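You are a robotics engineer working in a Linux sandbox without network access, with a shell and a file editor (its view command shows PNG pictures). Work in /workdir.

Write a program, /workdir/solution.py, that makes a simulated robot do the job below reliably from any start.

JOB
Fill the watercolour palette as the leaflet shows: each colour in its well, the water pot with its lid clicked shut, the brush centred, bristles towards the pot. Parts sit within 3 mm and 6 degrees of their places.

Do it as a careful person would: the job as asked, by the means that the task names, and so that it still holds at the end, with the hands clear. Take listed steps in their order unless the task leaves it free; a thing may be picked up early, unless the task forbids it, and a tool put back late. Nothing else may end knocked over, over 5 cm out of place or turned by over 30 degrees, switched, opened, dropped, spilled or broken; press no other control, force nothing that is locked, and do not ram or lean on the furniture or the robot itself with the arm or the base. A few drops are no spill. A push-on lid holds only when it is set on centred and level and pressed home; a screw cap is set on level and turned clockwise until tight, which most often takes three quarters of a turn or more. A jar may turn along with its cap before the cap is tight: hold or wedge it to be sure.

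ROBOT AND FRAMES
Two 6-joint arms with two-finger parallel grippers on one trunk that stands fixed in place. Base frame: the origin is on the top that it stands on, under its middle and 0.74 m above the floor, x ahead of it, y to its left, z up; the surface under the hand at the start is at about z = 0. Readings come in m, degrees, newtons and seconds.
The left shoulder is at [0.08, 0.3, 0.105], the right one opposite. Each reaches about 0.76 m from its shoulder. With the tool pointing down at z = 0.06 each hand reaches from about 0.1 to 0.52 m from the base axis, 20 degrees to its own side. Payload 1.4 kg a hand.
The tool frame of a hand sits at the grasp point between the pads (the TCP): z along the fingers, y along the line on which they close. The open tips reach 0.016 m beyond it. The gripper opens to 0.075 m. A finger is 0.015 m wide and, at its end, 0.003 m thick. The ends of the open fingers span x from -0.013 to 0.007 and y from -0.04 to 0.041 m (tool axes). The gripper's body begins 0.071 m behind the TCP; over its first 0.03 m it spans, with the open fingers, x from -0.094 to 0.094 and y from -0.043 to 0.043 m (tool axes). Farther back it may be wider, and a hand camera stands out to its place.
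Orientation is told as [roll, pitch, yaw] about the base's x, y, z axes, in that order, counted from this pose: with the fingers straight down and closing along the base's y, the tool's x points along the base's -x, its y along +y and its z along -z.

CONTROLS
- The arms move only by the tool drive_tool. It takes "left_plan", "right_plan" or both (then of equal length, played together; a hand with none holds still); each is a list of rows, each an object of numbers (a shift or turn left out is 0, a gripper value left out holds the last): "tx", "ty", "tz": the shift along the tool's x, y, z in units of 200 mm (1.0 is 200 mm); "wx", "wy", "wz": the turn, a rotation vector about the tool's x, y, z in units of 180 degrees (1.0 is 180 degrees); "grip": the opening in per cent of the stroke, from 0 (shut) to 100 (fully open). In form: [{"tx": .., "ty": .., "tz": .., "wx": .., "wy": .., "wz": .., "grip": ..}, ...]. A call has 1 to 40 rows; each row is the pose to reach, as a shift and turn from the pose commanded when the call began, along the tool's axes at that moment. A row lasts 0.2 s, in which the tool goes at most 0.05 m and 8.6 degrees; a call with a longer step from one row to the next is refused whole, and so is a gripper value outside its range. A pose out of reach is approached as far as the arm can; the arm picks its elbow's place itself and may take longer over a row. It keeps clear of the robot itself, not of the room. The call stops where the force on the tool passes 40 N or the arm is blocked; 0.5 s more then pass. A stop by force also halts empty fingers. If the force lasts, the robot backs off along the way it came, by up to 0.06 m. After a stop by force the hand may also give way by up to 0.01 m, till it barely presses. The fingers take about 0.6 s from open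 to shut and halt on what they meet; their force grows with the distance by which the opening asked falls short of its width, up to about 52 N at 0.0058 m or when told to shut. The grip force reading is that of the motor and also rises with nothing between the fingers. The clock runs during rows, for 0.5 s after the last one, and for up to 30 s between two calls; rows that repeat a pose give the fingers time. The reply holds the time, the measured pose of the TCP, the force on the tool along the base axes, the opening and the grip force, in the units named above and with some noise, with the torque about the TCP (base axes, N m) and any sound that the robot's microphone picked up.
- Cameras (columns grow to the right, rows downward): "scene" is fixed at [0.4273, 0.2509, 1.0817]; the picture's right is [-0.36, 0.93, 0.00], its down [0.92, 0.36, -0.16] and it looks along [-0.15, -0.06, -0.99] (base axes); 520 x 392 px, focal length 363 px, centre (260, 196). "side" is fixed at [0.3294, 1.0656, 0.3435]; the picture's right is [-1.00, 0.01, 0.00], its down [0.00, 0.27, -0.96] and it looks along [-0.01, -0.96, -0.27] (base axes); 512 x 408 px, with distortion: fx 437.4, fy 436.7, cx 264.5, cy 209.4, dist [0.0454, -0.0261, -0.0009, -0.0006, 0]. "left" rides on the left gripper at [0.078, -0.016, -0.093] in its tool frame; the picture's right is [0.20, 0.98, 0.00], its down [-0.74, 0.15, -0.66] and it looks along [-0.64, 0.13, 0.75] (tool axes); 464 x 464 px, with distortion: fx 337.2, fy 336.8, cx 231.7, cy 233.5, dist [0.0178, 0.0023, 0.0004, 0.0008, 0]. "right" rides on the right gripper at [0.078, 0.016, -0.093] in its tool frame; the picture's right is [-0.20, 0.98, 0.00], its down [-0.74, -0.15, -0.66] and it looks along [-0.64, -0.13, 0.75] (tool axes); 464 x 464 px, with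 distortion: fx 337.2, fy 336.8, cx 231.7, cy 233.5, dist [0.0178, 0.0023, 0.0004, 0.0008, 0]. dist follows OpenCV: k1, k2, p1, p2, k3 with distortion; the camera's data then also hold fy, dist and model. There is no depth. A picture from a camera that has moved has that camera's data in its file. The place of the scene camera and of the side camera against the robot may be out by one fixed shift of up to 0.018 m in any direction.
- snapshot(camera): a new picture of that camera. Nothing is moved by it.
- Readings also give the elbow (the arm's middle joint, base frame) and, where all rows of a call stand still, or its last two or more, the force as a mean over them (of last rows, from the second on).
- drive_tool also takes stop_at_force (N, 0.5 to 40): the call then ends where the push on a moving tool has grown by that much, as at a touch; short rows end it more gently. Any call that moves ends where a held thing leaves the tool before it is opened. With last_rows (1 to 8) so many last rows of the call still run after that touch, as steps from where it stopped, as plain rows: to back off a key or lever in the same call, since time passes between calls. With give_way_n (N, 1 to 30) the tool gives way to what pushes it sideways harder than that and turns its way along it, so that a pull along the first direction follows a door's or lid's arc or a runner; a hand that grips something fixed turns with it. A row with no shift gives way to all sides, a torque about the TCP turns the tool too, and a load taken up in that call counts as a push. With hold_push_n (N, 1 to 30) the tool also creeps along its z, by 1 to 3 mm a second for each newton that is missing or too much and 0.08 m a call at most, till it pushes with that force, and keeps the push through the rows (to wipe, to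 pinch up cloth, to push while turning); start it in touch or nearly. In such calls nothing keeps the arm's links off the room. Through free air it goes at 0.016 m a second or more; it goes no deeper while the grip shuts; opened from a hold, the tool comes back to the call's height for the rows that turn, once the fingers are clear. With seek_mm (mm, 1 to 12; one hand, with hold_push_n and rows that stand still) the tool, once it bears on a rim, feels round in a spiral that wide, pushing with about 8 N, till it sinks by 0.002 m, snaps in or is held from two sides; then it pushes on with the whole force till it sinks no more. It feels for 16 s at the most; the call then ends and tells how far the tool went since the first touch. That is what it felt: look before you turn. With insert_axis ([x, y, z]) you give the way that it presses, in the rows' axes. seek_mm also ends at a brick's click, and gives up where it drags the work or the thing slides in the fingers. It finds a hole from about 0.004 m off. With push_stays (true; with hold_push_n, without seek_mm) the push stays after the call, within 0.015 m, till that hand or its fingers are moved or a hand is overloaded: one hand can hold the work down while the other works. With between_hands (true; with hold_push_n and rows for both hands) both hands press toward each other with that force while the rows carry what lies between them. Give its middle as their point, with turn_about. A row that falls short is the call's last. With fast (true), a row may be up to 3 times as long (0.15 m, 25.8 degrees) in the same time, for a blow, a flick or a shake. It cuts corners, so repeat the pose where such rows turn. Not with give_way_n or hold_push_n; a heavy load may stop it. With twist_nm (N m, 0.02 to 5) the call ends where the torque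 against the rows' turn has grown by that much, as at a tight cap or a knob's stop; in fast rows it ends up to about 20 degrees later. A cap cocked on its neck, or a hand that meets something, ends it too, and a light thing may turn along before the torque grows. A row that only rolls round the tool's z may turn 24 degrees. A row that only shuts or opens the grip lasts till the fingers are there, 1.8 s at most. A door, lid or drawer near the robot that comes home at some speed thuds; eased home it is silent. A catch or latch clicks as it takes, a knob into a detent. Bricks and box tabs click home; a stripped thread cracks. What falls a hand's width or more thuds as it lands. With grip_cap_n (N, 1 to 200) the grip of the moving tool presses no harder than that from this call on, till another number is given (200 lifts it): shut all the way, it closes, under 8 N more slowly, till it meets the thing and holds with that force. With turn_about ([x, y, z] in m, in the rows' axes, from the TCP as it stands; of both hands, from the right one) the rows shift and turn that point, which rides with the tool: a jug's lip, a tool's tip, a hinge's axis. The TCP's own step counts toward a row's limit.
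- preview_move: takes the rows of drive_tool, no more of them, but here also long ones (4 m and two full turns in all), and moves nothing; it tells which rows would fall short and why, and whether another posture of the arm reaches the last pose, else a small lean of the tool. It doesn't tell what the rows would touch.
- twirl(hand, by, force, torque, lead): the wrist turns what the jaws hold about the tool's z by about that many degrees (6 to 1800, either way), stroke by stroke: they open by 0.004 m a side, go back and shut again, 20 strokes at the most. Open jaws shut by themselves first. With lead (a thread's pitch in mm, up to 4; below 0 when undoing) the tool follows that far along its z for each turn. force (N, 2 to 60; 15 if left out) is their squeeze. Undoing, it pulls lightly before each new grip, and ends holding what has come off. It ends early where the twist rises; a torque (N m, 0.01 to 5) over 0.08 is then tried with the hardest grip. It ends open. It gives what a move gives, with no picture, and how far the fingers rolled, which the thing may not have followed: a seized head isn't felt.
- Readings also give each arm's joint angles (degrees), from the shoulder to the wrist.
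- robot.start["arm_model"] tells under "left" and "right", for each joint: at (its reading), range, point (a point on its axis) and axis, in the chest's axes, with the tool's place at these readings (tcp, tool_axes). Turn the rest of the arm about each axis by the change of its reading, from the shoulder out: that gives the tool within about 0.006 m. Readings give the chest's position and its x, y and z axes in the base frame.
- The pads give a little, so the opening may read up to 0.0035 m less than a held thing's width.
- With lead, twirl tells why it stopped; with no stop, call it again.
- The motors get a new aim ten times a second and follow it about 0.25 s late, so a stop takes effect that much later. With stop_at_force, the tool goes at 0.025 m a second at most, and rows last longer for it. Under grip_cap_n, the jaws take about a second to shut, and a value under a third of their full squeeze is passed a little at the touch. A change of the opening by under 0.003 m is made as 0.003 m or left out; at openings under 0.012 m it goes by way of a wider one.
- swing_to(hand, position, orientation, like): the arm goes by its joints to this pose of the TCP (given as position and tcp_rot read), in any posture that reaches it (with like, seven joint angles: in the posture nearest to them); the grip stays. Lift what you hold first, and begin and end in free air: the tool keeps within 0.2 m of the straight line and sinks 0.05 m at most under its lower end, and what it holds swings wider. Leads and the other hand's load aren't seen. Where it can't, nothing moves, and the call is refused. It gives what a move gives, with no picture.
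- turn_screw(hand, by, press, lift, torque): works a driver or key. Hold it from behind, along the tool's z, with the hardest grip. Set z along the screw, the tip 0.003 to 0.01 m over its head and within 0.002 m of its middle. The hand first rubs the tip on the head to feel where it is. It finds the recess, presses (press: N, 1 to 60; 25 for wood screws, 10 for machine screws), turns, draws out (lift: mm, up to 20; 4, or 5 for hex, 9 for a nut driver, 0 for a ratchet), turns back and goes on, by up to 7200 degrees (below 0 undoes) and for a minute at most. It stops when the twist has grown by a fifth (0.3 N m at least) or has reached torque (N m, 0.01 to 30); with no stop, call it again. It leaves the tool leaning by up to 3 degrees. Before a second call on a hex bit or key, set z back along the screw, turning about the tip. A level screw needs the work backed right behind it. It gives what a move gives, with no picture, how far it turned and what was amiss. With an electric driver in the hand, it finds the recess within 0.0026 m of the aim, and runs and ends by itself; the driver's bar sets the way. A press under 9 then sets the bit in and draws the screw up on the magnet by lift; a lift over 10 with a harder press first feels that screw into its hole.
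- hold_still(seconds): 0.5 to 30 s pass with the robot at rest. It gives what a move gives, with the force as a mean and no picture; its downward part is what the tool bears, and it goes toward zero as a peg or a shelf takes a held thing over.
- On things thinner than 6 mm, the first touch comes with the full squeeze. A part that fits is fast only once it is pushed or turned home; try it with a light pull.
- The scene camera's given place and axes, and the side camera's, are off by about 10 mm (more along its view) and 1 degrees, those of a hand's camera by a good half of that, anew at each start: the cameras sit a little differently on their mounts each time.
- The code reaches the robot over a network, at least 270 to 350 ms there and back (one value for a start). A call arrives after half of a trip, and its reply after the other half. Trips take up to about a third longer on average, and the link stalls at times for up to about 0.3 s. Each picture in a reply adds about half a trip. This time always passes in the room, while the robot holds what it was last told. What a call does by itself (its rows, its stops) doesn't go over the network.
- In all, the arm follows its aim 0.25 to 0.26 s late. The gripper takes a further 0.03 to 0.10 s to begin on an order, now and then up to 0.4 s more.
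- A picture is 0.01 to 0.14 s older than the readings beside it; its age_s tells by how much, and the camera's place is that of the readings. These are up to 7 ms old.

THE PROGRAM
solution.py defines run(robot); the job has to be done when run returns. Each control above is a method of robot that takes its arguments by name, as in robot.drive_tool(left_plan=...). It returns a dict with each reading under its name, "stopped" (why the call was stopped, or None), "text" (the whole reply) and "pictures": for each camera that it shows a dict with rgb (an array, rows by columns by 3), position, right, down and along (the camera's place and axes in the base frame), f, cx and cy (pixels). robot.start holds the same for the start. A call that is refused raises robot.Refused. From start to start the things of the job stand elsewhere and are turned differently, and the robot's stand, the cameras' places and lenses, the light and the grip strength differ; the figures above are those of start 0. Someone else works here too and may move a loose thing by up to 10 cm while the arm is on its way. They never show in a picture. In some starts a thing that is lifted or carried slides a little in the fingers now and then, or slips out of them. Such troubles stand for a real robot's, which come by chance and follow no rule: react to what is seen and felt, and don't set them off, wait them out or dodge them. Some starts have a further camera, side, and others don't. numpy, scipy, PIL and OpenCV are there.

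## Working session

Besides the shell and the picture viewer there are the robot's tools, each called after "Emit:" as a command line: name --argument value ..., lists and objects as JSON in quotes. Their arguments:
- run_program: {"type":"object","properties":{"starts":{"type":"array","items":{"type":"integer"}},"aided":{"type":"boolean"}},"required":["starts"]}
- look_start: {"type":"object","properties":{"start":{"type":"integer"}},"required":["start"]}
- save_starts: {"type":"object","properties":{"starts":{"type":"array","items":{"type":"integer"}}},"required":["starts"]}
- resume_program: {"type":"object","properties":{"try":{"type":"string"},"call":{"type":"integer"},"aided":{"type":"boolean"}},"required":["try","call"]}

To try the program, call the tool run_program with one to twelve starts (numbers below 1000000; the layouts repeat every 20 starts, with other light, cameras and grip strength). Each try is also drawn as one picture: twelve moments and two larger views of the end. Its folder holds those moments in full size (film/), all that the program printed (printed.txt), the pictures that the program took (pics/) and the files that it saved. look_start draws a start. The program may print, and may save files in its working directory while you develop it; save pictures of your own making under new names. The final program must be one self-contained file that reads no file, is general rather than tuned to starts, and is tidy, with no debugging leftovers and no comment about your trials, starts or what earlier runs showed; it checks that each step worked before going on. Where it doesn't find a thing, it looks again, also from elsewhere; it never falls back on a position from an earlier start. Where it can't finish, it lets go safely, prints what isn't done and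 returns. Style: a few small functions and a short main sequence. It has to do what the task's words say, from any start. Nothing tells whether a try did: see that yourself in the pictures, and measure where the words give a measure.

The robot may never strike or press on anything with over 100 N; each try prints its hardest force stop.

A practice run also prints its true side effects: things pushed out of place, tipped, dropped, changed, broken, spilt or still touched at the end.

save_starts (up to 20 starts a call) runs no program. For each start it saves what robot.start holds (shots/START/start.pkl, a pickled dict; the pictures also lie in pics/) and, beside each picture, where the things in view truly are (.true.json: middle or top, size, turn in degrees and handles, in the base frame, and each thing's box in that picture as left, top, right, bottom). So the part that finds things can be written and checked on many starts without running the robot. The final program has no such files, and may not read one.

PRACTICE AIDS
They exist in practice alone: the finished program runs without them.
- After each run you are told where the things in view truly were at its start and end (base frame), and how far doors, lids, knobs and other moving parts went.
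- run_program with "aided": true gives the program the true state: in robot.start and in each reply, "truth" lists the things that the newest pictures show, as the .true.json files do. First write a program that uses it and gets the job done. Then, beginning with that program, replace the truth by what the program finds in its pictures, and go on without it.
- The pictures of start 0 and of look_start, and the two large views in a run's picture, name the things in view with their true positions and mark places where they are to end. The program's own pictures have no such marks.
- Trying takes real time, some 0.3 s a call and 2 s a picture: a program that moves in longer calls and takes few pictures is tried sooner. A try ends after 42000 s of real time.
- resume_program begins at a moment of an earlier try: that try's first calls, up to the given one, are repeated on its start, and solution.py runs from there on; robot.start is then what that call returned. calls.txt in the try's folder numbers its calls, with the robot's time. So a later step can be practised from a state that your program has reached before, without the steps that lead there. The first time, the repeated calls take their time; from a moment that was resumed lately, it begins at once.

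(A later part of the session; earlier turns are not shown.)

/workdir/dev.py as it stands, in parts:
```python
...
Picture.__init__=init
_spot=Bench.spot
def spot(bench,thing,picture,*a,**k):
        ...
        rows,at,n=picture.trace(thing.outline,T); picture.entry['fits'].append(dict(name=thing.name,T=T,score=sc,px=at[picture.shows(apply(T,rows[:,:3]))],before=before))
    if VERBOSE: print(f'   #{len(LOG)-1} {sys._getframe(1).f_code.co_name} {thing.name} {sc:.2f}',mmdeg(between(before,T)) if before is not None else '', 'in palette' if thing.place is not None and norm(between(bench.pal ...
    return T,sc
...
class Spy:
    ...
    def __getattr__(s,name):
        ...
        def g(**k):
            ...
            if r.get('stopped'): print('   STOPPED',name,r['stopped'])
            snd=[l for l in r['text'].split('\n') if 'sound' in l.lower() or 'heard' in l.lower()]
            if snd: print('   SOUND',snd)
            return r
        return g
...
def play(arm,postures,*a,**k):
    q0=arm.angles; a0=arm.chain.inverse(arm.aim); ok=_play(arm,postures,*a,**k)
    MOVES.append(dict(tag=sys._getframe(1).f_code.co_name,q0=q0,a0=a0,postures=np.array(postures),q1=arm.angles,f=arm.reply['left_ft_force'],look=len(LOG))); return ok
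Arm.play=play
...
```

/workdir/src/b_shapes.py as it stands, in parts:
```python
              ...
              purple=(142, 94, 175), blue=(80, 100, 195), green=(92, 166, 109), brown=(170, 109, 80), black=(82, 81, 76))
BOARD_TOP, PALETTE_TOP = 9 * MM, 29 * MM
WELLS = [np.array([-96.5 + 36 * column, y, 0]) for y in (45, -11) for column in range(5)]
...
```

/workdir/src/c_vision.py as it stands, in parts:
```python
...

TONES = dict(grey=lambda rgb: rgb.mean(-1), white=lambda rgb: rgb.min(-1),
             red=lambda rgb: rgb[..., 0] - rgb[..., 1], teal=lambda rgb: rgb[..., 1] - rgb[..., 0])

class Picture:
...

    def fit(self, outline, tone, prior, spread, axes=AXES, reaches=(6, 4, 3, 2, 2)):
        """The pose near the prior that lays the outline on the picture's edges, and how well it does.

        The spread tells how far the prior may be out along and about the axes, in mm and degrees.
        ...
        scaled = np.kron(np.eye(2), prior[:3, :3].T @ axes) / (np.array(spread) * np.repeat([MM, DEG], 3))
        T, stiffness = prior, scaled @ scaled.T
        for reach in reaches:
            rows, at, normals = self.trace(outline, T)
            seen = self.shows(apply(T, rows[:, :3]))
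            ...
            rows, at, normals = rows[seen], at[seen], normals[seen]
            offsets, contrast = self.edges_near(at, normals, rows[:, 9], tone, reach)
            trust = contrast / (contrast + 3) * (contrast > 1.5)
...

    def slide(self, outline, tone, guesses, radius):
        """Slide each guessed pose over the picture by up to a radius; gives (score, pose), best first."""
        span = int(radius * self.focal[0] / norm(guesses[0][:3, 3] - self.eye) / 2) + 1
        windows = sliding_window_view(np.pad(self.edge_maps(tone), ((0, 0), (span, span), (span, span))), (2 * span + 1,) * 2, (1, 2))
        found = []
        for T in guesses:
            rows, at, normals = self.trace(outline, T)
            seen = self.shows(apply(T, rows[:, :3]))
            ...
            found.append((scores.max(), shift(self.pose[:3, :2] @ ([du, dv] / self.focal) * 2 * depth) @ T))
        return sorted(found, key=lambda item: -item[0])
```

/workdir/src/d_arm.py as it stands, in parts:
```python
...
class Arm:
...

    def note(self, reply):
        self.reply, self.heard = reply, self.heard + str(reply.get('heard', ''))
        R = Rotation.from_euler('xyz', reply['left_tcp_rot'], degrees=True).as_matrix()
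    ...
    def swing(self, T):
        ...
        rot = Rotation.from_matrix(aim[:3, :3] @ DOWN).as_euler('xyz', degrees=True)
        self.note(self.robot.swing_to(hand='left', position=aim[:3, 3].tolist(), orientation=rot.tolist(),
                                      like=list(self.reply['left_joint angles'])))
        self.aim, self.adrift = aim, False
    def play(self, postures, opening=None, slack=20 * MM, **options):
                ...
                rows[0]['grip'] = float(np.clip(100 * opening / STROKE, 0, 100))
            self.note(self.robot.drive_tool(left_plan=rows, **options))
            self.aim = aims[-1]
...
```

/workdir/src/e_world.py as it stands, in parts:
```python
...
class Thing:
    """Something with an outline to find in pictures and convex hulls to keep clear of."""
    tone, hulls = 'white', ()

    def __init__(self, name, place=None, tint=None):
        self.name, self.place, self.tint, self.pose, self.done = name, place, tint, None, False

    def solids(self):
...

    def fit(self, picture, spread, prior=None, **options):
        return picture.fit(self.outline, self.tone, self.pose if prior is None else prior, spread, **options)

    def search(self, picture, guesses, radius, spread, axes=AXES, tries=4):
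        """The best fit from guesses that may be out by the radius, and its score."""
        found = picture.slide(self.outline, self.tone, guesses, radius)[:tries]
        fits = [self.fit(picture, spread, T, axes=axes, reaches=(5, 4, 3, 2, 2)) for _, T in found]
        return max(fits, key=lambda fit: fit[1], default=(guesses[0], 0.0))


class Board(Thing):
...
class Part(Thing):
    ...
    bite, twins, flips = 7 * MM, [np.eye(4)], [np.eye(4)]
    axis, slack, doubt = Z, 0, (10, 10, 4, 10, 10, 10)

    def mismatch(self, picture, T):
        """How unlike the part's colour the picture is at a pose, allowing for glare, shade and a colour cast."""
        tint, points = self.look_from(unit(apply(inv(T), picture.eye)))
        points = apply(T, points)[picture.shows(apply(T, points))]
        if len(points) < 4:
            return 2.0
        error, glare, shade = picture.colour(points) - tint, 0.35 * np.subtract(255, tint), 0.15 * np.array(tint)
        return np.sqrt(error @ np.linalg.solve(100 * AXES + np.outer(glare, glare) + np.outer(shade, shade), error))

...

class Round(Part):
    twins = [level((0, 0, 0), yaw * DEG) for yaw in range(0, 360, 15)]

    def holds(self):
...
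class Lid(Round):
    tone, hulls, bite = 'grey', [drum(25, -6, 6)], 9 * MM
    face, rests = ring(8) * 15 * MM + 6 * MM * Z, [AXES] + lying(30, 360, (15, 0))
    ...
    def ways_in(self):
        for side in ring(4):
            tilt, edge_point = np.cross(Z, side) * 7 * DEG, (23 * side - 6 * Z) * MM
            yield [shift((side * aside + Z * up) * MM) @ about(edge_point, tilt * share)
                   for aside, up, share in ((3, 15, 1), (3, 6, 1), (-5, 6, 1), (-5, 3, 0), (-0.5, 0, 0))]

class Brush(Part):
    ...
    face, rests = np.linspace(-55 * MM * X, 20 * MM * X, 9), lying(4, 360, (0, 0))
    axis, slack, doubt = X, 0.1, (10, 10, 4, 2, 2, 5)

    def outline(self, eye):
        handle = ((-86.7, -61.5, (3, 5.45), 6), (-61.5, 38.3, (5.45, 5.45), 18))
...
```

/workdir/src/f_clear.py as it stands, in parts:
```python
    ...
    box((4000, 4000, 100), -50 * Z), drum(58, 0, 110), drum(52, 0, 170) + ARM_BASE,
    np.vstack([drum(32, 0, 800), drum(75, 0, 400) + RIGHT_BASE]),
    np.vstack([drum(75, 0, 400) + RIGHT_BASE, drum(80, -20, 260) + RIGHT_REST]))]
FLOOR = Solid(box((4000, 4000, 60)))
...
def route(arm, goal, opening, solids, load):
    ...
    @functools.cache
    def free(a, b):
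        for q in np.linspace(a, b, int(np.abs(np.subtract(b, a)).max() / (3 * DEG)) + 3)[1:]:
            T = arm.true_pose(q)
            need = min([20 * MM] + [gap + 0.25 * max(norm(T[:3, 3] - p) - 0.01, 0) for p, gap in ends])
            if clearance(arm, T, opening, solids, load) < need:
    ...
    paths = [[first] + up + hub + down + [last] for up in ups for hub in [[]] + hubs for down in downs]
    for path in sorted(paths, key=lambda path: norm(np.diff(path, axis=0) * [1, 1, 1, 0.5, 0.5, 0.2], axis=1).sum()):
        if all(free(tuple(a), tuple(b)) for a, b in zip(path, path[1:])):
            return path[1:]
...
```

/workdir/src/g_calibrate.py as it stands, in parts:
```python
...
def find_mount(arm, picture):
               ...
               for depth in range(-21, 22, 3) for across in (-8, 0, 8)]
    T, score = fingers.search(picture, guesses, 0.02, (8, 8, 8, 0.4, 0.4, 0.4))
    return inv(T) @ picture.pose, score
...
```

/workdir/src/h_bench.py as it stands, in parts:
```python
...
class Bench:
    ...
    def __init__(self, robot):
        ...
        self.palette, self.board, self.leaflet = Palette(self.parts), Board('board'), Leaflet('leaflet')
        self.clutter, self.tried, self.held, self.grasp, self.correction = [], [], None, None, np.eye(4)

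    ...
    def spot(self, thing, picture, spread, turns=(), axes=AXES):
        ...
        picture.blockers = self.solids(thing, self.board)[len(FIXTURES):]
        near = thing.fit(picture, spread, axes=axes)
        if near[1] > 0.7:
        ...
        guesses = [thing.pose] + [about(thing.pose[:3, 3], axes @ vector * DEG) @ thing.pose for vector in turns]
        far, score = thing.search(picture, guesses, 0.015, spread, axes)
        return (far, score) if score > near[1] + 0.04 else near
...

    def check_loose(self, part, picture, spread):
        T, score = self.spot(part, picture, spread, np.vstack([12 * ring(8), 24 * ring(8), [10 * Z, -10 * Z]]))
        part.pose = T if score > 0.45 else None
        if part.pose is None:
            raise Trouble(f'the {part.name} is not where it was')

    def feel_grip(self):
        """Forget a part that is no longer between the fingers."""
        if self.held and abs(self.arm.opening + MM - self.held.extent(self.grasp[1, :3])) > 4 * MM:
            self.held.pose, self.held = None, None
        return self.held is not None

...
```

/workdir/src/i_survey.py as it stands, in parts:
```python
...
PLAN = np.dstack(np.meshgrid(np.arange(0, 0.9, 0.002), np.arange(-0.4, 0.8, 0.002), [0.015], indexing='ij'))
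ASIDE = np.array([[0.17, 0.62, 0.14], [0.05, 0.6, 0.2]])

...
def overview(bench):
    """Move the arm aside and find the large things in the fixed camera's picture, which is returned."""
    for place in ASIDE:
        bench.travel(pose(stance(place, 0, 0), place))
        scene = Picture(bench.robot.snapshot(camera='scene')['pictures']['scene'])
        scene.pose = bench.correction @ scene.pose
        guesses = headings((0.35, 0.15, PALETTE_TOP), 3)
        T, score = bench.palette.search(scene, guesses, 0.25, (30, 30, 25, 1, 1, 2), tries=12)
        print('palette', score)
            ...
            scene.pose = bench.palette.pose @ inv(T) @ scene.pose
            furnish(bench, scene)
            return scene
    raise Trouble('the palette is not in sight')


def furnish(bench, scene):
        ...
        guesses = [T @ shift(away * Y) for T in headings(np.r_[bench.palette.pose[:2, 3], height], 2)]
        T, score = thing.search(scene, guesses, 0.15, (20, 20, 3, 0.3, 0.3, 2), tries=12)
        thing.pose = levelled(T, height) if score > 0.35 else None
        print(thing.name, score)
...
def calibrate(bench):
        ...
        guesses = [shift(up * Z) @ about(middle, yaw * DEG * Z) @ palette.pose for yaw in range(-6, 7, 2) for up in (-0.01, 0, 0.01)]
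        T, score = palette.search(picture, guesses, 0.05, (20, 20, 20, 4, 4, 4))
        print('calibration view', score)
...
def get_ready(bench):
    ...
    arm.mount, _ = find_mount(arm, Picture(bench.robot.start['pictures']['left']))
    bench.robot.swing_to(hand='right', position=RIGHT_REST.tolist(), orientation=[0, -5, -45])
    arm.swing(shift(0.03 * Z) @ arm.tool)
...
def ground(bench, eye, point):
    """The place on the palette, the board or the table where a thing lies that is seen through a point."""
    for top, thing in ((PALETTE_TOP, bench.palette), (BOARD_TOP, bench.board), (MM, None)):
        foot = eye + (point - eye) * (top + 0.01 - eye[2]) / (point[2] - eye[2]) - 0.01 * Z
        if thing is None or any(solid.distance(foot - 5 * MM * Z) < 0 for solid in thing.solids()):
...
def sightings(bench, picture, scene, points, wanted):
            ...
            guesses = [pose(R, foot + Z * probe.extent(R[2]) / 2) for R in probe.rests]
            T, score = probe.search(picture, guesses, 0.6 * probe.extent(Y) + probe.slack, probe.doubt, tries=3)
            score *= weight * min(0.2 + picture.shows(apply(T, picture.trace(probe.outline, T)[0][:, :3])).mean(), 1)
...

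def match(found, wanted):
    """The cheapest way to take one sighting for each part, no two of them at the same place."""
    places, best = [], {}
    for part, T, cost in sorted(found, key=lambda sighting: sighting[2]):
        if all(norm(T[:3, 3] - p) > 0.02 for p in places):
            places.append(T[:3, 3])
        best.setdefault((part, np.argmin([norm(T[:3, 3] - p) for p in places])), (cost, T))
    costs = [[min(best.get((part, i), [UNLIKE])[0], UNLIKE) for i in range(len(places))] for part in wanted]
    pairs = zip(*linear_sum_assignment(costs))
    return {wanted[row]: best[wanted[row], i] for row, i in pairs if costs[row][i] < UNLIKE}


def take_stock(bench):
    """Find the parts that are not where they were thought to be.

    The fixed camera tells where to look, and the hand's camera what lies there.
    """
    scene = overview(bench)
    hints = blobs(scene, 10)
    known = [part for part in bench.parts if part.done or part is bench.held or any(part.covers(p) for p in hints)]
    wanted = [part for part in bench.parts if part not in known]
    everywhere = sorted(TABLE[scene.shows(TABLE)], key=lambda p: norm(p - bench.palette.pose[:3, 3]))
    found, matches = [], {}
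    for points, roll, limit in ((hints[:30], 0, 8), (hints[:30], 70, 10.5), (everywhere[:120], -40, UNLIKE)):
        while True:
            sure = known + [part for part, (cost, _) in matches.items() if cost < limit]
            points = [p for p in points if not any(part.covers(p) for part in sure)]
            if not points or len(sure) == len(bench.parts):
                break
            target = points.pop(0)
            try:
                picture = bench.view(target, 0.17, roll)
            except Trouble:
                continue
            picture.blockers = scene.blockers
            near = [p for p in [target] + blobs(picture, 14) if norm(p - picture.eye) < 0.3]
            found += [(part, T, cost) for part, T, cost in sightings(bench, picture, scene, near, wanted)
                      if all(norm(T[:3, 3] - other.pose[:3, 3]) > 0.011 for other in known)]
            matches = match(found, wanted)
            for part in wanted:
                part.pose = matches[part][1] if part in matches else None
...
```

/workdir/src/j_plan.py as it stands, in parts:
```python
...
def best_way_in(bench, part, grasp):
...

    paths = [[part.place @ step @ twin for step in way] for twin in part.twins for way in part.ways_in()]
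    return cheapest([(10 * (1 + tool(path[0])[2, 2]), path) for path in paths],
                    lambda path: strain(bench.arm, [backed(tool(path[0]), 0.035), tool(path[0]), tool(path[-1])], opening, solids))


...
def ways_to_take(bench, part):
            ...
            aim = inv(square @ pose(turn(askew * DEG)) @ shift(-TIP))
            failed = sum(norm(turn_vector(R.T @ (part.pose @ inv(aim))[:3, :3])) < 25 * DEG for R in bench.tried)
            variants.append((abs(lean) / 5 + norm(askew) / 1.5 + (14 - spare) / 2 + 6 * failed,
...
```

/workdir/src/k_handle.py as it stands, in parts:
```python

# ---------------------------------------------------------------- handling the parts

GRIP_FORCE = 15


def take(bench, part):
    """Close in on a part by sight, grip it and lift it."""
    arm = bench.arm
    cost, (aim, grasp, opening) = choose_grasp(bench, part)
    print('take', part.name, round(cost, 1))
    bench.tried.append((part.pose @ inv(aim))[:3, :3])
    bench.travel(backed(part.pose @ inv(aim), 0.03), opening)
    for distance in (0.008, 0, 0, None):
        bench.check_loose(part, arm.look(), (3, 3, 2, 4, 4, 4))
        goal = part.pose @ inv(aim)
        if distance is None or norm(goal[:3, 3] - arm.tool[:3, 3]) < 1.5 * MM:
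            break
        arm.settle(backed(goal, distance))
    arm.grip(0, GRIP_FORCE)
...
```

View /workdir/tmp/a.png

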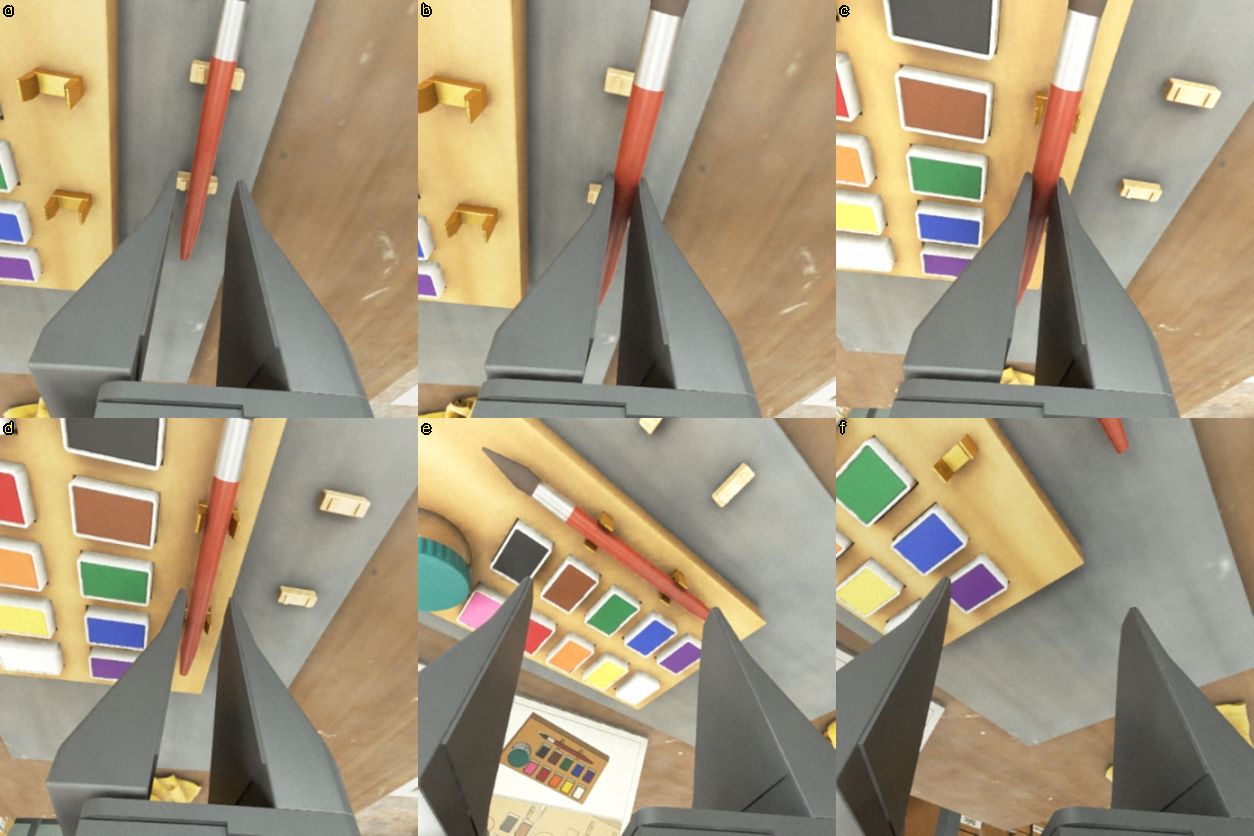

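```bash
cd /workdir && python3 - <<'EOF'
from lib import *
D=[]
for n in range(20):
    T=truth(n)
    for m in (n+20,n+40): T={**truth(m),**T}
    b=T.get('watercolour board')
    if not b: print('no board',n); continue
    B=level(b['centre'],b['yaw']*DEG); s=Solid(apply(B,box((640,270,300))))
    D.append((n,round(max(s.distance(np.array(t['centre'])) for k,t in T.items() if ('pan' in k or 'pot' in k or 'brush' in k)),3)))
print(D)
L=load('014_start1'); arm=Arm(FakeRobot(1))
for m in L['moves']:
    if m['tag']=='glide' and len(m['postures'])>9:
        A=arm.chain.forward(m['postures'][-1]); B=arm.chain.forward(m['q1']); print(m['look'],len(m['postures']),((B-A)[:3,3]*1000).round(1),m['f'])
for p in ([0.14,0.46,0.11],[0.12,0.46,0.12],[0.16,0.45,0.12]):
    p=np.array(p); T=pose(stance(p,0,0),p); print(arm.reaches(T),np.degrees(arm.joints(T)))
EOF
```

```text
no board 2
no board 3
no board 6
no board 8
no board 10
no board 15
no board 19
[(0, np.float64(0.1)), (1, np.float64(0.062)), (4, np.float64(0.018)), (5, np.float64(0.087)), (7, np.float64(0.018)), (9, np.float64(0.014)), (11, np.float64(0.055)), (12, np.float64(0.047)), (13, np.float64(0.042)), (14, np.float64(0.034)), (16, np.float64(-0.013)), (17, np.float64(0.129)), (18, np.float64(0.123))]
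25 33 [ 1.3 -0.9  2.9] [4.7, -0.1, 0.9]
35 33 [-0.5  0.1 -1.8] [1.0, -0.8, -0.3]
44 32 [ 1.5 -1.1  0.6] [-2.7, 1.1, -0.9]
52 33 [-1.1  0.4 -1.8] [2.5, -0.1, 0.8]
60 33 [ 0.   0.7 -1.3] [5.7, -3.6, 0.7]
69 34 [0.9 0.1 1.2] [-2.3, 0.1, 0.2]
77 34 [-0.7 -0.3 -1.6] [0.5, -0.2, 1.0]
84 33 [-0.1 -0.5 -0.6] [-1.5, 0.7, -0.5]
93 34 [-0.9 -0.2 -1.7] [0.2, -1.0, -0.4]
101 34 [-1.1 -0.9 -1.1] [2.6, -0.5, 1.2]
108 25 [ 0.1 -0.9 -0.4] [2.0, -0.4, 0.1]
117 30 [4.6 1.5 6.3] [2.8, -0.9, 3.5]
125 30 [4.8 1.6 6.2] [1.7, -0.5, 3.2]
149 12 [-0.6 -0.5  3. ] [0.1, 0.6, 2.2]
True [-63.43 -10.84 117.19  72.78  90.     0.  ]
True [-69.45 -12.69 116.38  75.45  90.    -0.  ]
True [-56.3  -10.61 114.73  75.01  90.     0.  ]
```

```bash
cd /workdir && cp -r src old/src_014 && python3 - <<'EOF'
def sub(f,a,b):
    s=open(f).read(); assert a in s,(f,a); open(f,'w').write(s.replace(a,b,1))
f='src/c_vision.py'
sub(f,"""    def fit(self, outline, tone, prior, spread, axes=AXES, reaches=(6, 4, 3, 2, 2)):
        \"\"\"The pose near the prior that lays the outline on the picture's edges, and how well it does.
""","""    def fit(self, thing, prior, spread, axes=AXES, reaches=(6, 4, 3, 2, 2)):
        \"\"\"The pose near the prior that lays a thing's outline on the picture's edges, and how well it does.
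""")
sub(f,"""        T, stiffness = prior, scaled @ scaled.T
        for reach in reaches:
            rows, at, normals = self.trace(outline, T)""","""        T, stiffness = prior, scaled @ scaled.T + np.diag(np.r_[0, 0, 0, 1e8 * thing.spindle])
        for reach in reaches:
            rows, at, normals = self.trace(thing.outline, T)""")
sub(f,"rows[:, 9], tone, reach)","rows[:, 9], thing.tone, reach)")
sub(f,"""    def slide(self, outline, tone, guesses, radius):
        \"\"\"Slide each guessed pose""","""    def slide(self, thing, guesses, radius):
        \"\"\"Slide each guessed pose of a thing""")
sub(f,"""        windows = sliding_window_view(np.pad(self.edge_maps(tone), ((0, 0), (span, span), (span, span))), (2 * span + 1,) * 2, (1, 2))
        found = []
        for T in guesses:
            rows, at, normals = self.trace(outline, T)""","""        maps = np.pad(self.edge_maps(thing.tone), ((0, 0), (span, span), (span, span)))
        windows, found = sliding_window_view(maps, (2 * span + 1,) * 2, (1, 2)), []
        for T in guesses:
            rows, at, normals = self.trace(thing.outline, T)""")
sub(f,"""        return sorted(found, key=lambda item: -item[0])
""","""        return sorted(found, key=lambda item: -item[0])

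    def search(self, thing, guesses, radius, spread, axes=AXES, tries=4):
        \"\"\"The best fit from guesses that may be out by the radius, and its score.\"\"\"
        fits = [self.fit(thing, T, spread, axes, (5, 4, 3, 2, 2)) for _, T in self.slide(thing, guesses, radius)[:tries]]
        return max(fits, key=lambda fit: fit[1], default=(guesses[0], 0.0))
""")
sub(f,"""TONES = dict(grey=lambda rgb: rgb.mean(-1), white=lambda rgb: rgb.min(-1),
             red=lambda rgb: rgb[..., 0] - rgb[..., 1], teal=lambda rgb: rgb[..., 1] - rgb[..., 0])""",
"""TONES = dict(grey=lambda rgb: rgb.mean(-1), white=lambda rgb: rgb.min(-1), red=lambda rgb: rgb[..., 0] - rgb[..., 1])""")
f='src/e_world.py'
sub(f,"""    \"\"\"Something with an outline to find in pictures and convex hulls to keep clear of.\"\"\"
    tone, hulls = 'white', ()

    def __init__(self, name, place=None, tint=None):
        self.name, self.place, self.tint, self.pose, self.done = name, place, tint, None, False
""","""    \"\"\"Something with an outline to find in pictures and convex hulls to keep clear of; it is round about its spindle.\"\"\"
    tone, hulls, spindle, pose = 'white', (), np.zeros(3), None

    def __init__(self, name):
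        self.name = name
""")
sub(f,"""
    def fit(self, picture, spread, prior=None, **options):
        return picture.fit(self.outline, self.tone, self.pose if prior is None else prior, spread, **options)

    def search(self, picture, guesses, radius, spread, axes=AXES, tries=4):
        \"\"\"The best fit from guesses that may be out by the radius, and its score.\"\"\"
        found = picture.slide(self.outline, self.tone, guesses, radius)[:tries]
        fits = [self.fit(picture, spread, T, axes=axes, reaches=(5, 4, 3, 2, 2)) for _, T in found]
        return max(fits, key=lambda fit: fit[1], default=(guesses[0], 0.0))
""","")
sub(f,"""    axis, slack, doubt = Z, 0, (10, 10, 4, 10, 10, 10)
""","""    axis, slack, doubt = Z, 0, (10, 10, 4, 10, 10, 10)
    play, depth = 3 * MM, 4 * MM

    def __init__(self, name, place=None, tint=None):
        super().__init__(name)
        self.place, self.tint, self.last_seen, self.done = place, tint, None, False

    def lose(self):
        self.last_seen, self.pose = self.pose[:3, 3], None
""")
sub(f,"""class Round(Part):
    twins = [level((0, 0, 0), yaw * DEG) for yaw in range(0, 360, 15)]
""","""class Round(Part):
    spindle, twins = Z, [level((0, 0, 0), yaw * DEG) for yaw in range(0, 360, 15)]
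""")
sub(f,"""    tone, hulls, bite = 'grey', [drum(25, -6, 6)], 9 * MM""","""    tone, hulls, bite, depth = 'grey', [drum(25, -6, 6)], 9 * MM, 3.3 * MM""")
sub(f,"""np.cross(Z, side) * 7 * DEG, (23 * side - 6 * Z) * MM
            yield [shift((side * aside + Z * up) * MM) @ about(edge_point, tilt * share)
                   for aside, up, share in ((3, 15, 1), (3, 6, 1), (-5, 6, 1), (-5, 3, 0), (-0.5, 0, 0))]""",
"""np.cross(Z, side) * 12 * DEG, (23 * side - 6 * Z) * MM
            yield [shift((side * aside + Z * up) * MM) @ about(edge_point, tilt * share)
                   for aside, up, share in ((4, 14, 1), (4, 0, 1), (-6, 0, 1), (-6, -1, 0.4), (-3, -3, 0), (0, -1, 0))]""")
sub(f,"""    axis, slack, doubt = X, 0.1, (10, 10, 4, 2, 2, 5)
""","""    axis, slack, doubt = X, 0.1, (10, 10, 4, 2, 2, 5)
    spindle, play = X, 1.8 * MM
""")
f='src/f_clear.py'
sub(f,"""    def free(a, b):""","""    def free(a, b, margin):""")
sub(f,"need = min([20 * MM] + [","need = min([margin] + [")
sub(f,"""    for path in sorted(paths, key=lambda path: norm(np.diff(path, axis=0) * [1, 1, 1, 0.5, 0.5, 0.2], axis=1).sum()):
        if all(free(tuple(a), tuple(b)) for a, b in zip(path, path[1:])):""","""    paths.sort(key=lambda path: norm(np.diff(path, axis=0) * [1, 1, 1, 0.5, 0.5, 0.2], axis=1).sum())
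    for margin, path in itertools.product((20 * MM, 10 * MM, 2 * MM), paths):
        if all(free(tuple(a), tuple(b), margin) for a, b in zip(path, path[1:])):""")
sub(f,"drum(75, 0, 400) + RIGHT_BASE]),\n    np.vstack([drum(75, 0, 400)","drum(65, 0, 400) + RIGHT_BASE]),\n    np.vstack([drum(65, 0, 400)")
f='src/g_calibrate.py'
sub(f,"fingers.search(picture, guesses,","picture.search(fingers, guesses,")
f='src/h_bench.py'
sub(f,"self.clutter, self.tried, self.held, self.grasp, self.correction = [], [], None, None, np.eye(4)",
"self.clutter, self.held, self.grasp, self.correction = [], None, None, np.eye(4)\n        self.grasps_tried, self.ways_tried = [], []")
sub(f,"near = thing.fit(picture, spread, axes=axes)","near = picture.fit(thing, thing.pose, spread, axes)")
sub(f,"thing.search(picture, guesses, 0.015, spread, axes)","picture.search(thing, guesses, 0.015, spread, axes)")
sub(f,"""    def check_loose(self, part, picture, spread):
        T, score = self.spot(part, picture, spread, np.vstack([12 * ring(8), 24 * ring(8), [10 * Z, -10 * Z]]))
        part.pose = T if score > 0.45 else None
        if part.pose is None:
            raise Trouble(f'the {part.name} is not where it was')
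""","""    def sees(self, part, picture, spread):
        \"\"\"Whether a loose part lies about where it is thought to; it is then known more exactly.\"\"\"
        T, score = self.spot(part, picture, spread, np.vstack([12 * ring(8), 24 * ring(8), [10 * Z, -10 * Z]]))
        print('   mismatch', round(part.mismatch(picture, T), 1))
        if score > 0.45 and part.mismatch(picture, T) < 9:
            part.pose = T
        else:
            part.lose()
        return part.pose is not None

    def check_loose(self, part, picture):
        if not self.sees(part, picture, (3, 3, 2, 4, 4, 4)):
            raise Trouble(f'the {part.name} is not where it was')
""")
sub(f,"""            self.held.pose, self.held = None, None
""","""            self.release().lose()
""")
sub(f,"""    def feel_grip(self):""","""    def release(self):
        part, self.held = self.held, None
        part.pose = self.arm.tool @ self.grasp
        return part

    def feel_grip(self):""")
f='src/j_plan.py'
sub(f,"for R in bench.tried)","for R in bench.grasps_tried)")
sub(f,"""    paths = [[part.place @ step @ twin for step in way] for twin in part.twins for way in part.ways_in()]
    return cheapest([(10 * (1 + tool(path[0])[2, 2]), path) for path in paths],
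                    lambda path: strain(bench.arm, [backed(tool(path[0]), 0.035), tool(path[0]), tool(path[-1])], opening, solids))
""","""    def cost(path):
        failed = sum(norm(T[:3, 3] - path[0][:3, 3]) < MM for T in bench.ways_tried)
        return 10 * (1 + tool(path[0])[2, 2]) + 3 * failed

    def trouble(path):
        return strain(bench.arm, [backed(tool(path[0]), 0.035), tool(path[0]), tool(path[-1])], opening, solids)

    paths = [[part.place @ step @ twin for step in way] for twin in part.twins for way in part.ways_in()]
    return cheapest([(cost(path), path) for path in paths], trouble)
""")
f='src/i_survey.py'
sub(f,"ASIDE = np.array([[0.17, 0.62, 0.14], [0.05, 0.6, 0.2]])","ASIDE = [pose(stance(place, 0, 0), place) for place in np.array([[0.14, 0.46, 0.11], [0.17, 0.62, 0.14]])]")
sub(f,"""    for place in ASIDE:
        bench.travel(pose(stance(place, 0, 0), place))
""","""    for aside in ASIDE[::1 if bench.held else -1]:
        bench.travel(aside)
""")
sub(f,"bench.palette.search(scene, guesses,","scene.search(bench.palette, guesses,")
sub(f,"""            furnish(bench, scene)
            return scene
    raise Trouble('the palette is not in sight')""","""            furnish(bench, scene)
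            if bench.board.pose is not None:
                return scene
    raise Trouble('the palette and its board are not in sight')""")
sub(f,"thing.search(scene, guesses,","scene.search(thing, guesses,")
sub(f,"thing.pose = levelled(T, height) if score > 0.35 else None","thing.pose = levelled(T, height) if score > 0.35 else thing.pose")
sub(f,"palette.search(picture, guesses,","picture.search(palette, guesses,")
sub(f,"probe.search(picture, guesses,","picture.search(probe, guesses,")
sub(f,"""    \"\"\"The place on the palette, the board or the table where a thing lies that is seen through a point.\"\"\"
    for top, thing in ((PALETTE_TOP, bench.palette), (BOARD_TOP, bench.board), (MM, None)):
""","""    \"\"\"The place on the pot, the palette, the board or the table where a thing lies that is seen through a point.\"\"\"
    pots = [(POT_TOP, part) for part in bench.parts if part.done and isinstance(part, Pot)]
    for top, thing in pots + [(PALETTE_TOP, bench.palette), (BOARD_TOP, bench.board), (MM, None)]:
""")
sub('src/b_shapes.py',"BOARD_TOP, PALETTE_TOP = 9 * MM, 29 * MM","BOARD_TOP, PALETTE_TOP, POT_TOP = 9 * MM, 29 * MM, 53 * MM")
s=open(f).read(); i=s.index('def match(found, wanted):')
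open(f,'w').write(s[:i]+'''def match(found, wanted):
    """Give each part one sighting, no two of them at the same place, in the cheapest way; returns the costs."""
    places, best = [], {}
    for part, T, cost in sorted(found, key=lambda sighting: sighting[2]):
        if all(norm(T[:3, 3] - p) > 0.02 for p in places):
            places.append(T[:3, 3])
        best.setdefault((part, np.argmin([norm(T[:3, 3] - p) for p in places])), (cost, T))
    options = [[best.get((part, i), (UNLIKE, None)) for i in range(len(places) + len(wanted))] for part in wanted]
    costs = {}
    for row, column in zip(*linear_sum_assignment([[cost for cost, _ in line] for line in options])):
        costs[wanted[row]], wanted[row].pose = options[row][column]
    return costs


def take_stock(bench):
    """Find the parts that are not where they were thought to be.

    The fixed camera tells where to look, and the hand's camera what lies there.
    """
    scene = overview(bench)
    board, = bench.board.solids()
    hints = [p for p in blobs(scene, 10) if board.distance(p) < 0.25][:30]
    known = [part for part in bench.parts if part.done or part is bench.held or any(part.covers(p) for p in hints)]
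    wanted = [part for part in bench.parts if part not in known]
    found, costs = [], {}

    def look_at(target, roll):
        """Look for the wanted parts round a place; gives a test of what else that picture has shown well."""
        try:
            picture = bench.view(target, 0.17, roll)
        except Trouble:
            return lambda p: False
        picture.blockers = scene.blockers
        near = [p for p in [target] + blobs(picture, 14) if norm(p - picture.eye) < 0.3]
        found.extend((part, T, cost) for part, T, cost in sightings(bench, picture, scene, near, wanted)
                     if all(norm(T[:3, 3] - other.pose[:3, 3]) > 0.011 for other in known))
        costs.update(match(found, wanted))
        return lambda p: norm(p - picture.eye) < 0.23 and picture.shows(p + 0.03 * ring(4)).all()

    for part in wanted:
        if part.last_seen is not None and not bench.held:
            look_at(part.last_seen, 0)
    everywhere = sorted(TABLE[board.distance(TABLE) < 0.2], key=board.distance)
    for points, roll, limit in ((hints, 0, 8), (hints, 70, 10.5), (everywhere, -40, UNLIKE)):
        while not bench.held:
            sure = known + [part for part in costs if costs[part] < limit]
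            points = [p for p in points if not any(part.covers(p) for part in sure)]
            if not points or len(sure) == len(bench.parts):
                break
            shown = look_at(points[0], roll)
            points = [p for p in points[1:] if not shown(p)]
    print('stock', {part.name: round(float(cost), 1) for part, cost in costs.items()})


TABLE = np.array([p for p in grid(np.arange(0.03, 0.75, 0.05), np.arange(-0.3, 0.75, 0.05), [0.015]) if 0.1 < norm(p - ARM_BASE) < 0.67])
PROBES = [(Pan('white pan'), 0.88), (Pan('pan'), 1), (Pot('pot'), 1), (Lid('lid'), 1), (Brush('brush'), 1)]
UNLIKE = 13
''')
open('src/k_handle.py','w').write('''

# ---------------------------------------------------------------- handling the parts

GRIP_FORCE = 15


def take(bench, part):
    """Close in on a part by sight, grip it and lift it."""
    arm = bench.arm
    cost, (aim, grasp, opening) = choose_grasp(bench, part)
    print('take', part.name, round(cost, 1))
    planned = part.pose @ inv(aim)
    bench.travel(backed(planned, 0.03), opening)
    for distance in (0.008, 0, 0, None):
        bench.check_loose(part, arm.look())
        goal = part.pose @ inv(aim)
        if norm(between(planned, goal) / np.repeat([15 * MM, 10 * DEG], 3)) > 1:
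            raise Trouble(f'the {part.name} lies otherwise than it seemed')
        if distance is None or norm(goal[:3, 3] - arm.tool[:3, 3]) < 1.6 * MM:
            break
        arm.settle(backed(goal, distance))
    bench.grasps_tried.append(goal[:3, :3])
    arm.grip(0, GRIP_FORCE)
    seen = inv(arm.tool) @ part.pose
    squared = turn(np.cross(seen[:3, :3] @ grasp[1, :3], Y)) @ seen[:3, :3]
    bench.held, bench.grasp, arm.heard = part, pose(squared, seen[:3, 3] * [1, 0, 1]), ''
    arm.glide([backed(arm.tool, 0.02)], 8 * MM)
    bench.check_held(part, arm.look())


def let_go(bench):
    arm = bench.arm
    arm.grip(arm.opening + 8 * MM)
    part = bench.release()
    arm.glide([backed(arm.tool, 0.012), backed(arm.tool, 0.03)], 6 * MM)
    return part


def insert(bench, part, path):
    """Carry the held part over its place, line it up by sight, lead it in and let go if it has gone down."""
    arm = bench.arm

    def tool_at(T):
        return bench.palette.pose @ T @ inv(bench.grasp)

    bench.travel(backed(tool_at(path[0]), 0.03))
    for _ in range(4):
        picture = arm.look()
        bench.check_held(part, picture)
        bench.check_palette(picture)
        if norm(between(tool_at(path[0]) @ bench.grasp, part.pose)[:3] * [1, 1, 0.6]) < 1.3 * MM:
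            break
        arm.settle(tool_at(path[0]))
    bench.ways_tried.append(path[0])
    arm.glide([tool_at(T) for T in path[1:]], 1.5 * MM)
    height = (arm.tool @ bench.grasp - bench.palette.pose @ part.place)[2, 3]
    print('   height', round(height / MM, 1))
    if height > part.depth:
        arm.glide([tool_at(path[0])], 3 * MM)
        raise Trouble(f'the {part.name} did not go in')
    let_go(bench)


def set_down(bench):
    """Put the held part on a free place, to be taken anew."""
    part = bench.held
    _, T = best_way_down(bench, part, bench.grasp)
    if T is None:
        raise Trouble(f'there is no place to set the {part.name} down')
    bench.travel(backed(T @ inv(bench.grasp), 0.03))
    bench.check_held(part, bench.arm.look())
    bench.arm.glide([shift(height * MM * Z) @ T @ inv(bench.grasp) for height in (8, -1)], 3 * MM)
    let_go(bench).lose()


def empty_hand(bench):
    """Set down whatever is still held, on the spot if there is no better place."""
    if bench.feel_grip() and not tries(set_down, bench) and bench.feel_grip():
        tool = bench.arm.tool
        tries(bench.arm.glide, [shift(-apply(tool @ bench.grasp, bench.held.hulls[0])[:, 2].min() * Z) @ tool], 3 * MM)
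        let_go(bench).lose()


def sits(bench, part, picture):
    """Whether a picture shows the part in its place."""
    picture.blockers = []
    if picture.shows(apply(bench.palette.pose @ part.place, part.hulls[0])).mean() < 0.7:
        return False
    bench.check_palette(picture)
    home = part.pose = bench.palette.pose @ part.place
    if not bench.sees(part, picture, (2, 2, 1.5, 4, 4, 3)):
        return False
    off = inv(home) @ part.pose
    print('home?', part.name, (between(home, part.pose) / np.repeat([MM, DEG], 3)).round(1))
    return norm(off[:2, 3]) < part.play and abs(off[2, 3]) < 3 * MM and part.axis @ off[:3, :3] @ part.axis > np.cos(5 * DEG)


def is_home(bench, part, picture):
    """Whether the part sits in its place, by this picture or else by a closer one; gives the last picture too."""
    if sits(bench, part, picture):
        return True, picture
    picture = bench.view((bench.palette.pose @ part.place)[:3, 3], 0.13 + part.extent(X) / 3)
    return sits(bench, part, picture), picture


def press_home(bench, lid):
    """Press on the middle of the lid with the shut fingers, ever harder, until it is heard to snap."""
    arm, top = bench.arm, apply(lid.pose, 6 * MM * Z)
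    stances = [(abs(lean - 8) / 5, pose(stance(top, lean, roll), top) @ shift(-TIP))
               for lean, roll in grid((0, 8, 16), range(-90, 91, 30))]
    _, T = cheapest(stances, lambda T: strain(arm, [backed(T, 0.03), T], 0, bench.solids(lid)))
    if T is None:
        raise Trouble('the lid cannot be reached')
    bench.travel(backed(T, 0.03), 0)
    bench.check_loose(lid, arm.look())
    T = shift(apply(lid.pose, 6 * MM * Z) - top) @ T
    arm.settle(backed(T, 4 * MM))
    for force in range(8, 45, 5):
        pressing = tries(arm.lean_on, T, TIP, force)
        lid.done = 'snap' in arm.heard
        print('press', force, arm.reply['left_ft_force'], arm.heard)
        if lid.done or not pressing or arm.reply['left_ft_force'][2] > 31:
            break
    arm.lean_on(T, TIP, 0)
    arm.glide([backed(T, 0.03)], 6 * MM)


def attempt(bench, part):
    """Take a part and put it in its place, or down where it is easier to take."""
    if part.pose is None:
        raise Trouble(f'the {part.name} was not found')
    if not bench.held:
        take(bench, part)
    cost, path = best_way_in(bench, part, bench.grasp)
    print('way in', round(cost, 1))
    if cost > DETOUR + 10:
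        return set_down(bench)
    insert(bench, part, path)
    if not is_home(bench, part, bench.arm.look())[0]:
        raise Trouble(f'the {part.name} does not sit in its place')
    part.done = not isinstance(part, Lid)
    for _ in range(2):
        if not part.done:
            press_home(bench, part)


def fit_in(bench, part):
    """Keep at a part until it is in its place, looking round anew whenever something has gone wrong."""
    bench.grasps_tried, bench.ways_tried, sure, searches = [], [], True, 0
    for _ in range(10):
        if part.pose is None or not sure:
            bench.feel_grip()
            tries(take_stock, bench)
        searches += part.pose is None
        sure = tries(attempt, bench, part)
        if part.done or searches == 2:
            break
    empty_hand(bench)


def inspect(bench):
    """Look over the parts that were put in, and take note of any that no longer sit there."""
    *pans, pot, lid, brush = bench.parts
    picture = bench.view(bench.palette.pose[:3, 3], 0.17)
    for part in pans + [lid if lid.done else pot, brush]:
        if part.done:
            part.done, picture = is_home(bench, part, picture)


def tries(step, *arguments):
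    """Whether a step goes through without trouble."""
    try:
        step(*arguments)
        return True
    except Trouble as trouble:
        print(f'{step.__name__}: {trouble}')
        return False


def run(robot):
    bench = Bench(robot)
    *_, pot, lid, _ = bench.parts
    if any(tries(get_ready, bench) for _ in range(3)):
        for _ in range(3):
            for part in bench.parts:
                if not part.done and (part is not lid or pot.done):
                    fit_in(bench, part)
            if tries(inspect, bench) and all(part.done for part in bench.parts):
                break
        tries(bench.travel, ASIDE[1])
    missing = [part.name for part in bench.parts if not part.done]
    print(f'Not done: {", ".join(missing)}' if missing else 'The palette is filled.')
''')
f='src/d_arm.py'
sub(f,"""    def note(self, reply):
        self.reply, self.heard""","""    def call(self, control, **arguments):
        try:
            return getattr(self.robot, control)(**arguments)
        except self.robot.Refused as refusal:
            raise Trouble(f'{control} was refused: {refusal}') from refusal

    def note(self, reply):
        self.reply, self.heard""")
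sub(f,"""self.robot.swing_to(hand='left', position=aim[:3, 3].tolist(), orientation=rot.tolist(),
                                      like=""","""self.call('swing_to', hand='left', position=aim[:3, 3].tolist(), orientation=rot.tolist(),
                            like=""")
sub(f,"self.robot.drive_tool(left_plan=rows, **options)","self.call('drive_tool', left_plan=rows, **options)")
sub('src/i_survey.py',"bench.robot.swing_to(hand='right',","arm.call('swing_to', hand='right',")
EOF
sed -i 's/_spot=Bench.spot/_spot=Bench.spot/; s/if thing.place is not None and/if hasattr(thing,"place") and/g' dev.py
python3 - <<'EOF'
s=open('/workdir/dev.py').read()
s=s.replace("""    q0=arm.angles; a0=arm.chain.inverse(arm.aim); ok=_play(arm,postures,*a,**k)
    MOVES.append(dict(tag=sys._getframe(1).f_code.co_name,q0=q0,a0=a0,postures=np.array(postures),q1=arm.angles,f=arm.reply['left_ft_force'],look=len(LOG))); return ok""",
"""    q0=arm.angles; a0=arm.chain.inverse(arm.aim); tag=sys._getframe(1).f_code.co_name
    try: return _play(arm,postures,*a,**k)
    finally: MOVES.append(dict(tag=tag,q0=q0,a0=a0,postures=np.array(postures),q1=arm.angles,f=arm.reply['left_ft_force'],look=len(LOG),t=arm.reply['t'],opening=arm.opening))""")
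s=s.replace("""            snd=[l for l in r['text'].split('\\n') if 'sound' in l.lower() or 'heard' in l.lower()]
            if snd: print('   SOUND',snd)""","""            if r.get('heard'): print('   SOUND',r['heard'],r['t'])
            if 'out of reach' in r['text']: print('   SHORT',[l for l in r['text'].split('\\n') if 'out of reach' in l][0][:200])""")
open('/workdir/dev.py','w').write(s)
s=open('/workdir/x8.py').read()
s=s.replace("[-12:]))","[-6:])[:700])")
open('/workdir/x8.py','w').write(s)
EOF
./build.sh dev.py x8.py && python3 -m pyflakes solution.py 2>/dev/null | head; grep -n "\.search(\|\.fit(\|\.slide(" src/*.py | cut -c1-140
```

```text
src/c_vision.py:125:        fits = [self.fit(thing, T, spread, axes, (5, 4, 3, 2, 2)) for _, T in self.slide(thing, guesses, radius)[:tries]
src/g_calibrate.py:12:    T, score = picture.search(fingers, guesses, 0.02, (8, 8, 8, 0.4, 0.4, 0.4))
src/h_bench.py:45:        near = picture.fit(thing, thing.pose, spread, axes)
src/h_bench.py:49:        far, score = picture.search(thing, guesses, 0.015, spread, axes)
src/i_survey.py:34:        T, score = scene.search(bench.palette, guesses, 0.25, (30, 30, 25, 1, 1, 2), tries=12)
src/i_survey.py:49:        T, score = scene.search(thing, guesses, 0.15, (20, 20, 3, 0.3, 0.3, 2), tries=12)
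src/i_survey.py:67:        T, score = picture.search(palette, guesses, 0.05, (20, 20, 20, 4, 4, 4))
src/i_survey.py:121:            T, score = picture.search(probe, guesses, 0.6 * probe.extent(Y) + probe.slack, probe.doubt, tries=3)
```

```bash
cd /workdir && python3 - <<'EOF'
import re
def sub(f,a,b):
    s=open(f).read(); assert a in s,(f,a); open(f,'w').write(s.replace(a,b,1))
f='src/k_handle.py'
s=open(f).read(); s=re.sub(r'\btries\(','works(',s); open(f,'w').write(s)
sub(f,"between(tool_at(path[0]) @ bench.grasp, part.pose)","between(bench.palette.pose @ path[0], part.pose)")
sub(f,"""            break
    empty_hand(bench)""","""            break
    works(empty_hand, bench)""")
sub(f,"pans + [lid if lid.done else pot, brush]:","pans + [pot] * (not lid.done) + [brush]:")
f='src/i_survey.py'
sub(f,"""    scene = overview(bench)
    board, =""","""    scene = overview(bench)
    if bench.held:
        return
    board, =""")
sub(f,"if part.done or part is bench.held or any(","if part.done or any(")
sub(f,"""        if part.last_seen is not None and not bench.held:
            look_at(part.last_seen, 0)
""","""        part.lose()
    for part in wanted:
        if part.last_seen is not None and costs.get(part, UNLIKE) > 8:
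            look_at(part.last_seen, 0)
""")
sub(f,"while not bench.held:","while True:")
sub('src/e_world.py',"""        self.last_seen, self.pose = self.pose[:3, 3], None
""","""        if self.pose is not None:
            self.last_seen, self.pose = self.pose[:3, 3], None
""")
EOF
./build.sh dev.py x8.py
```

```text
(no output)
```

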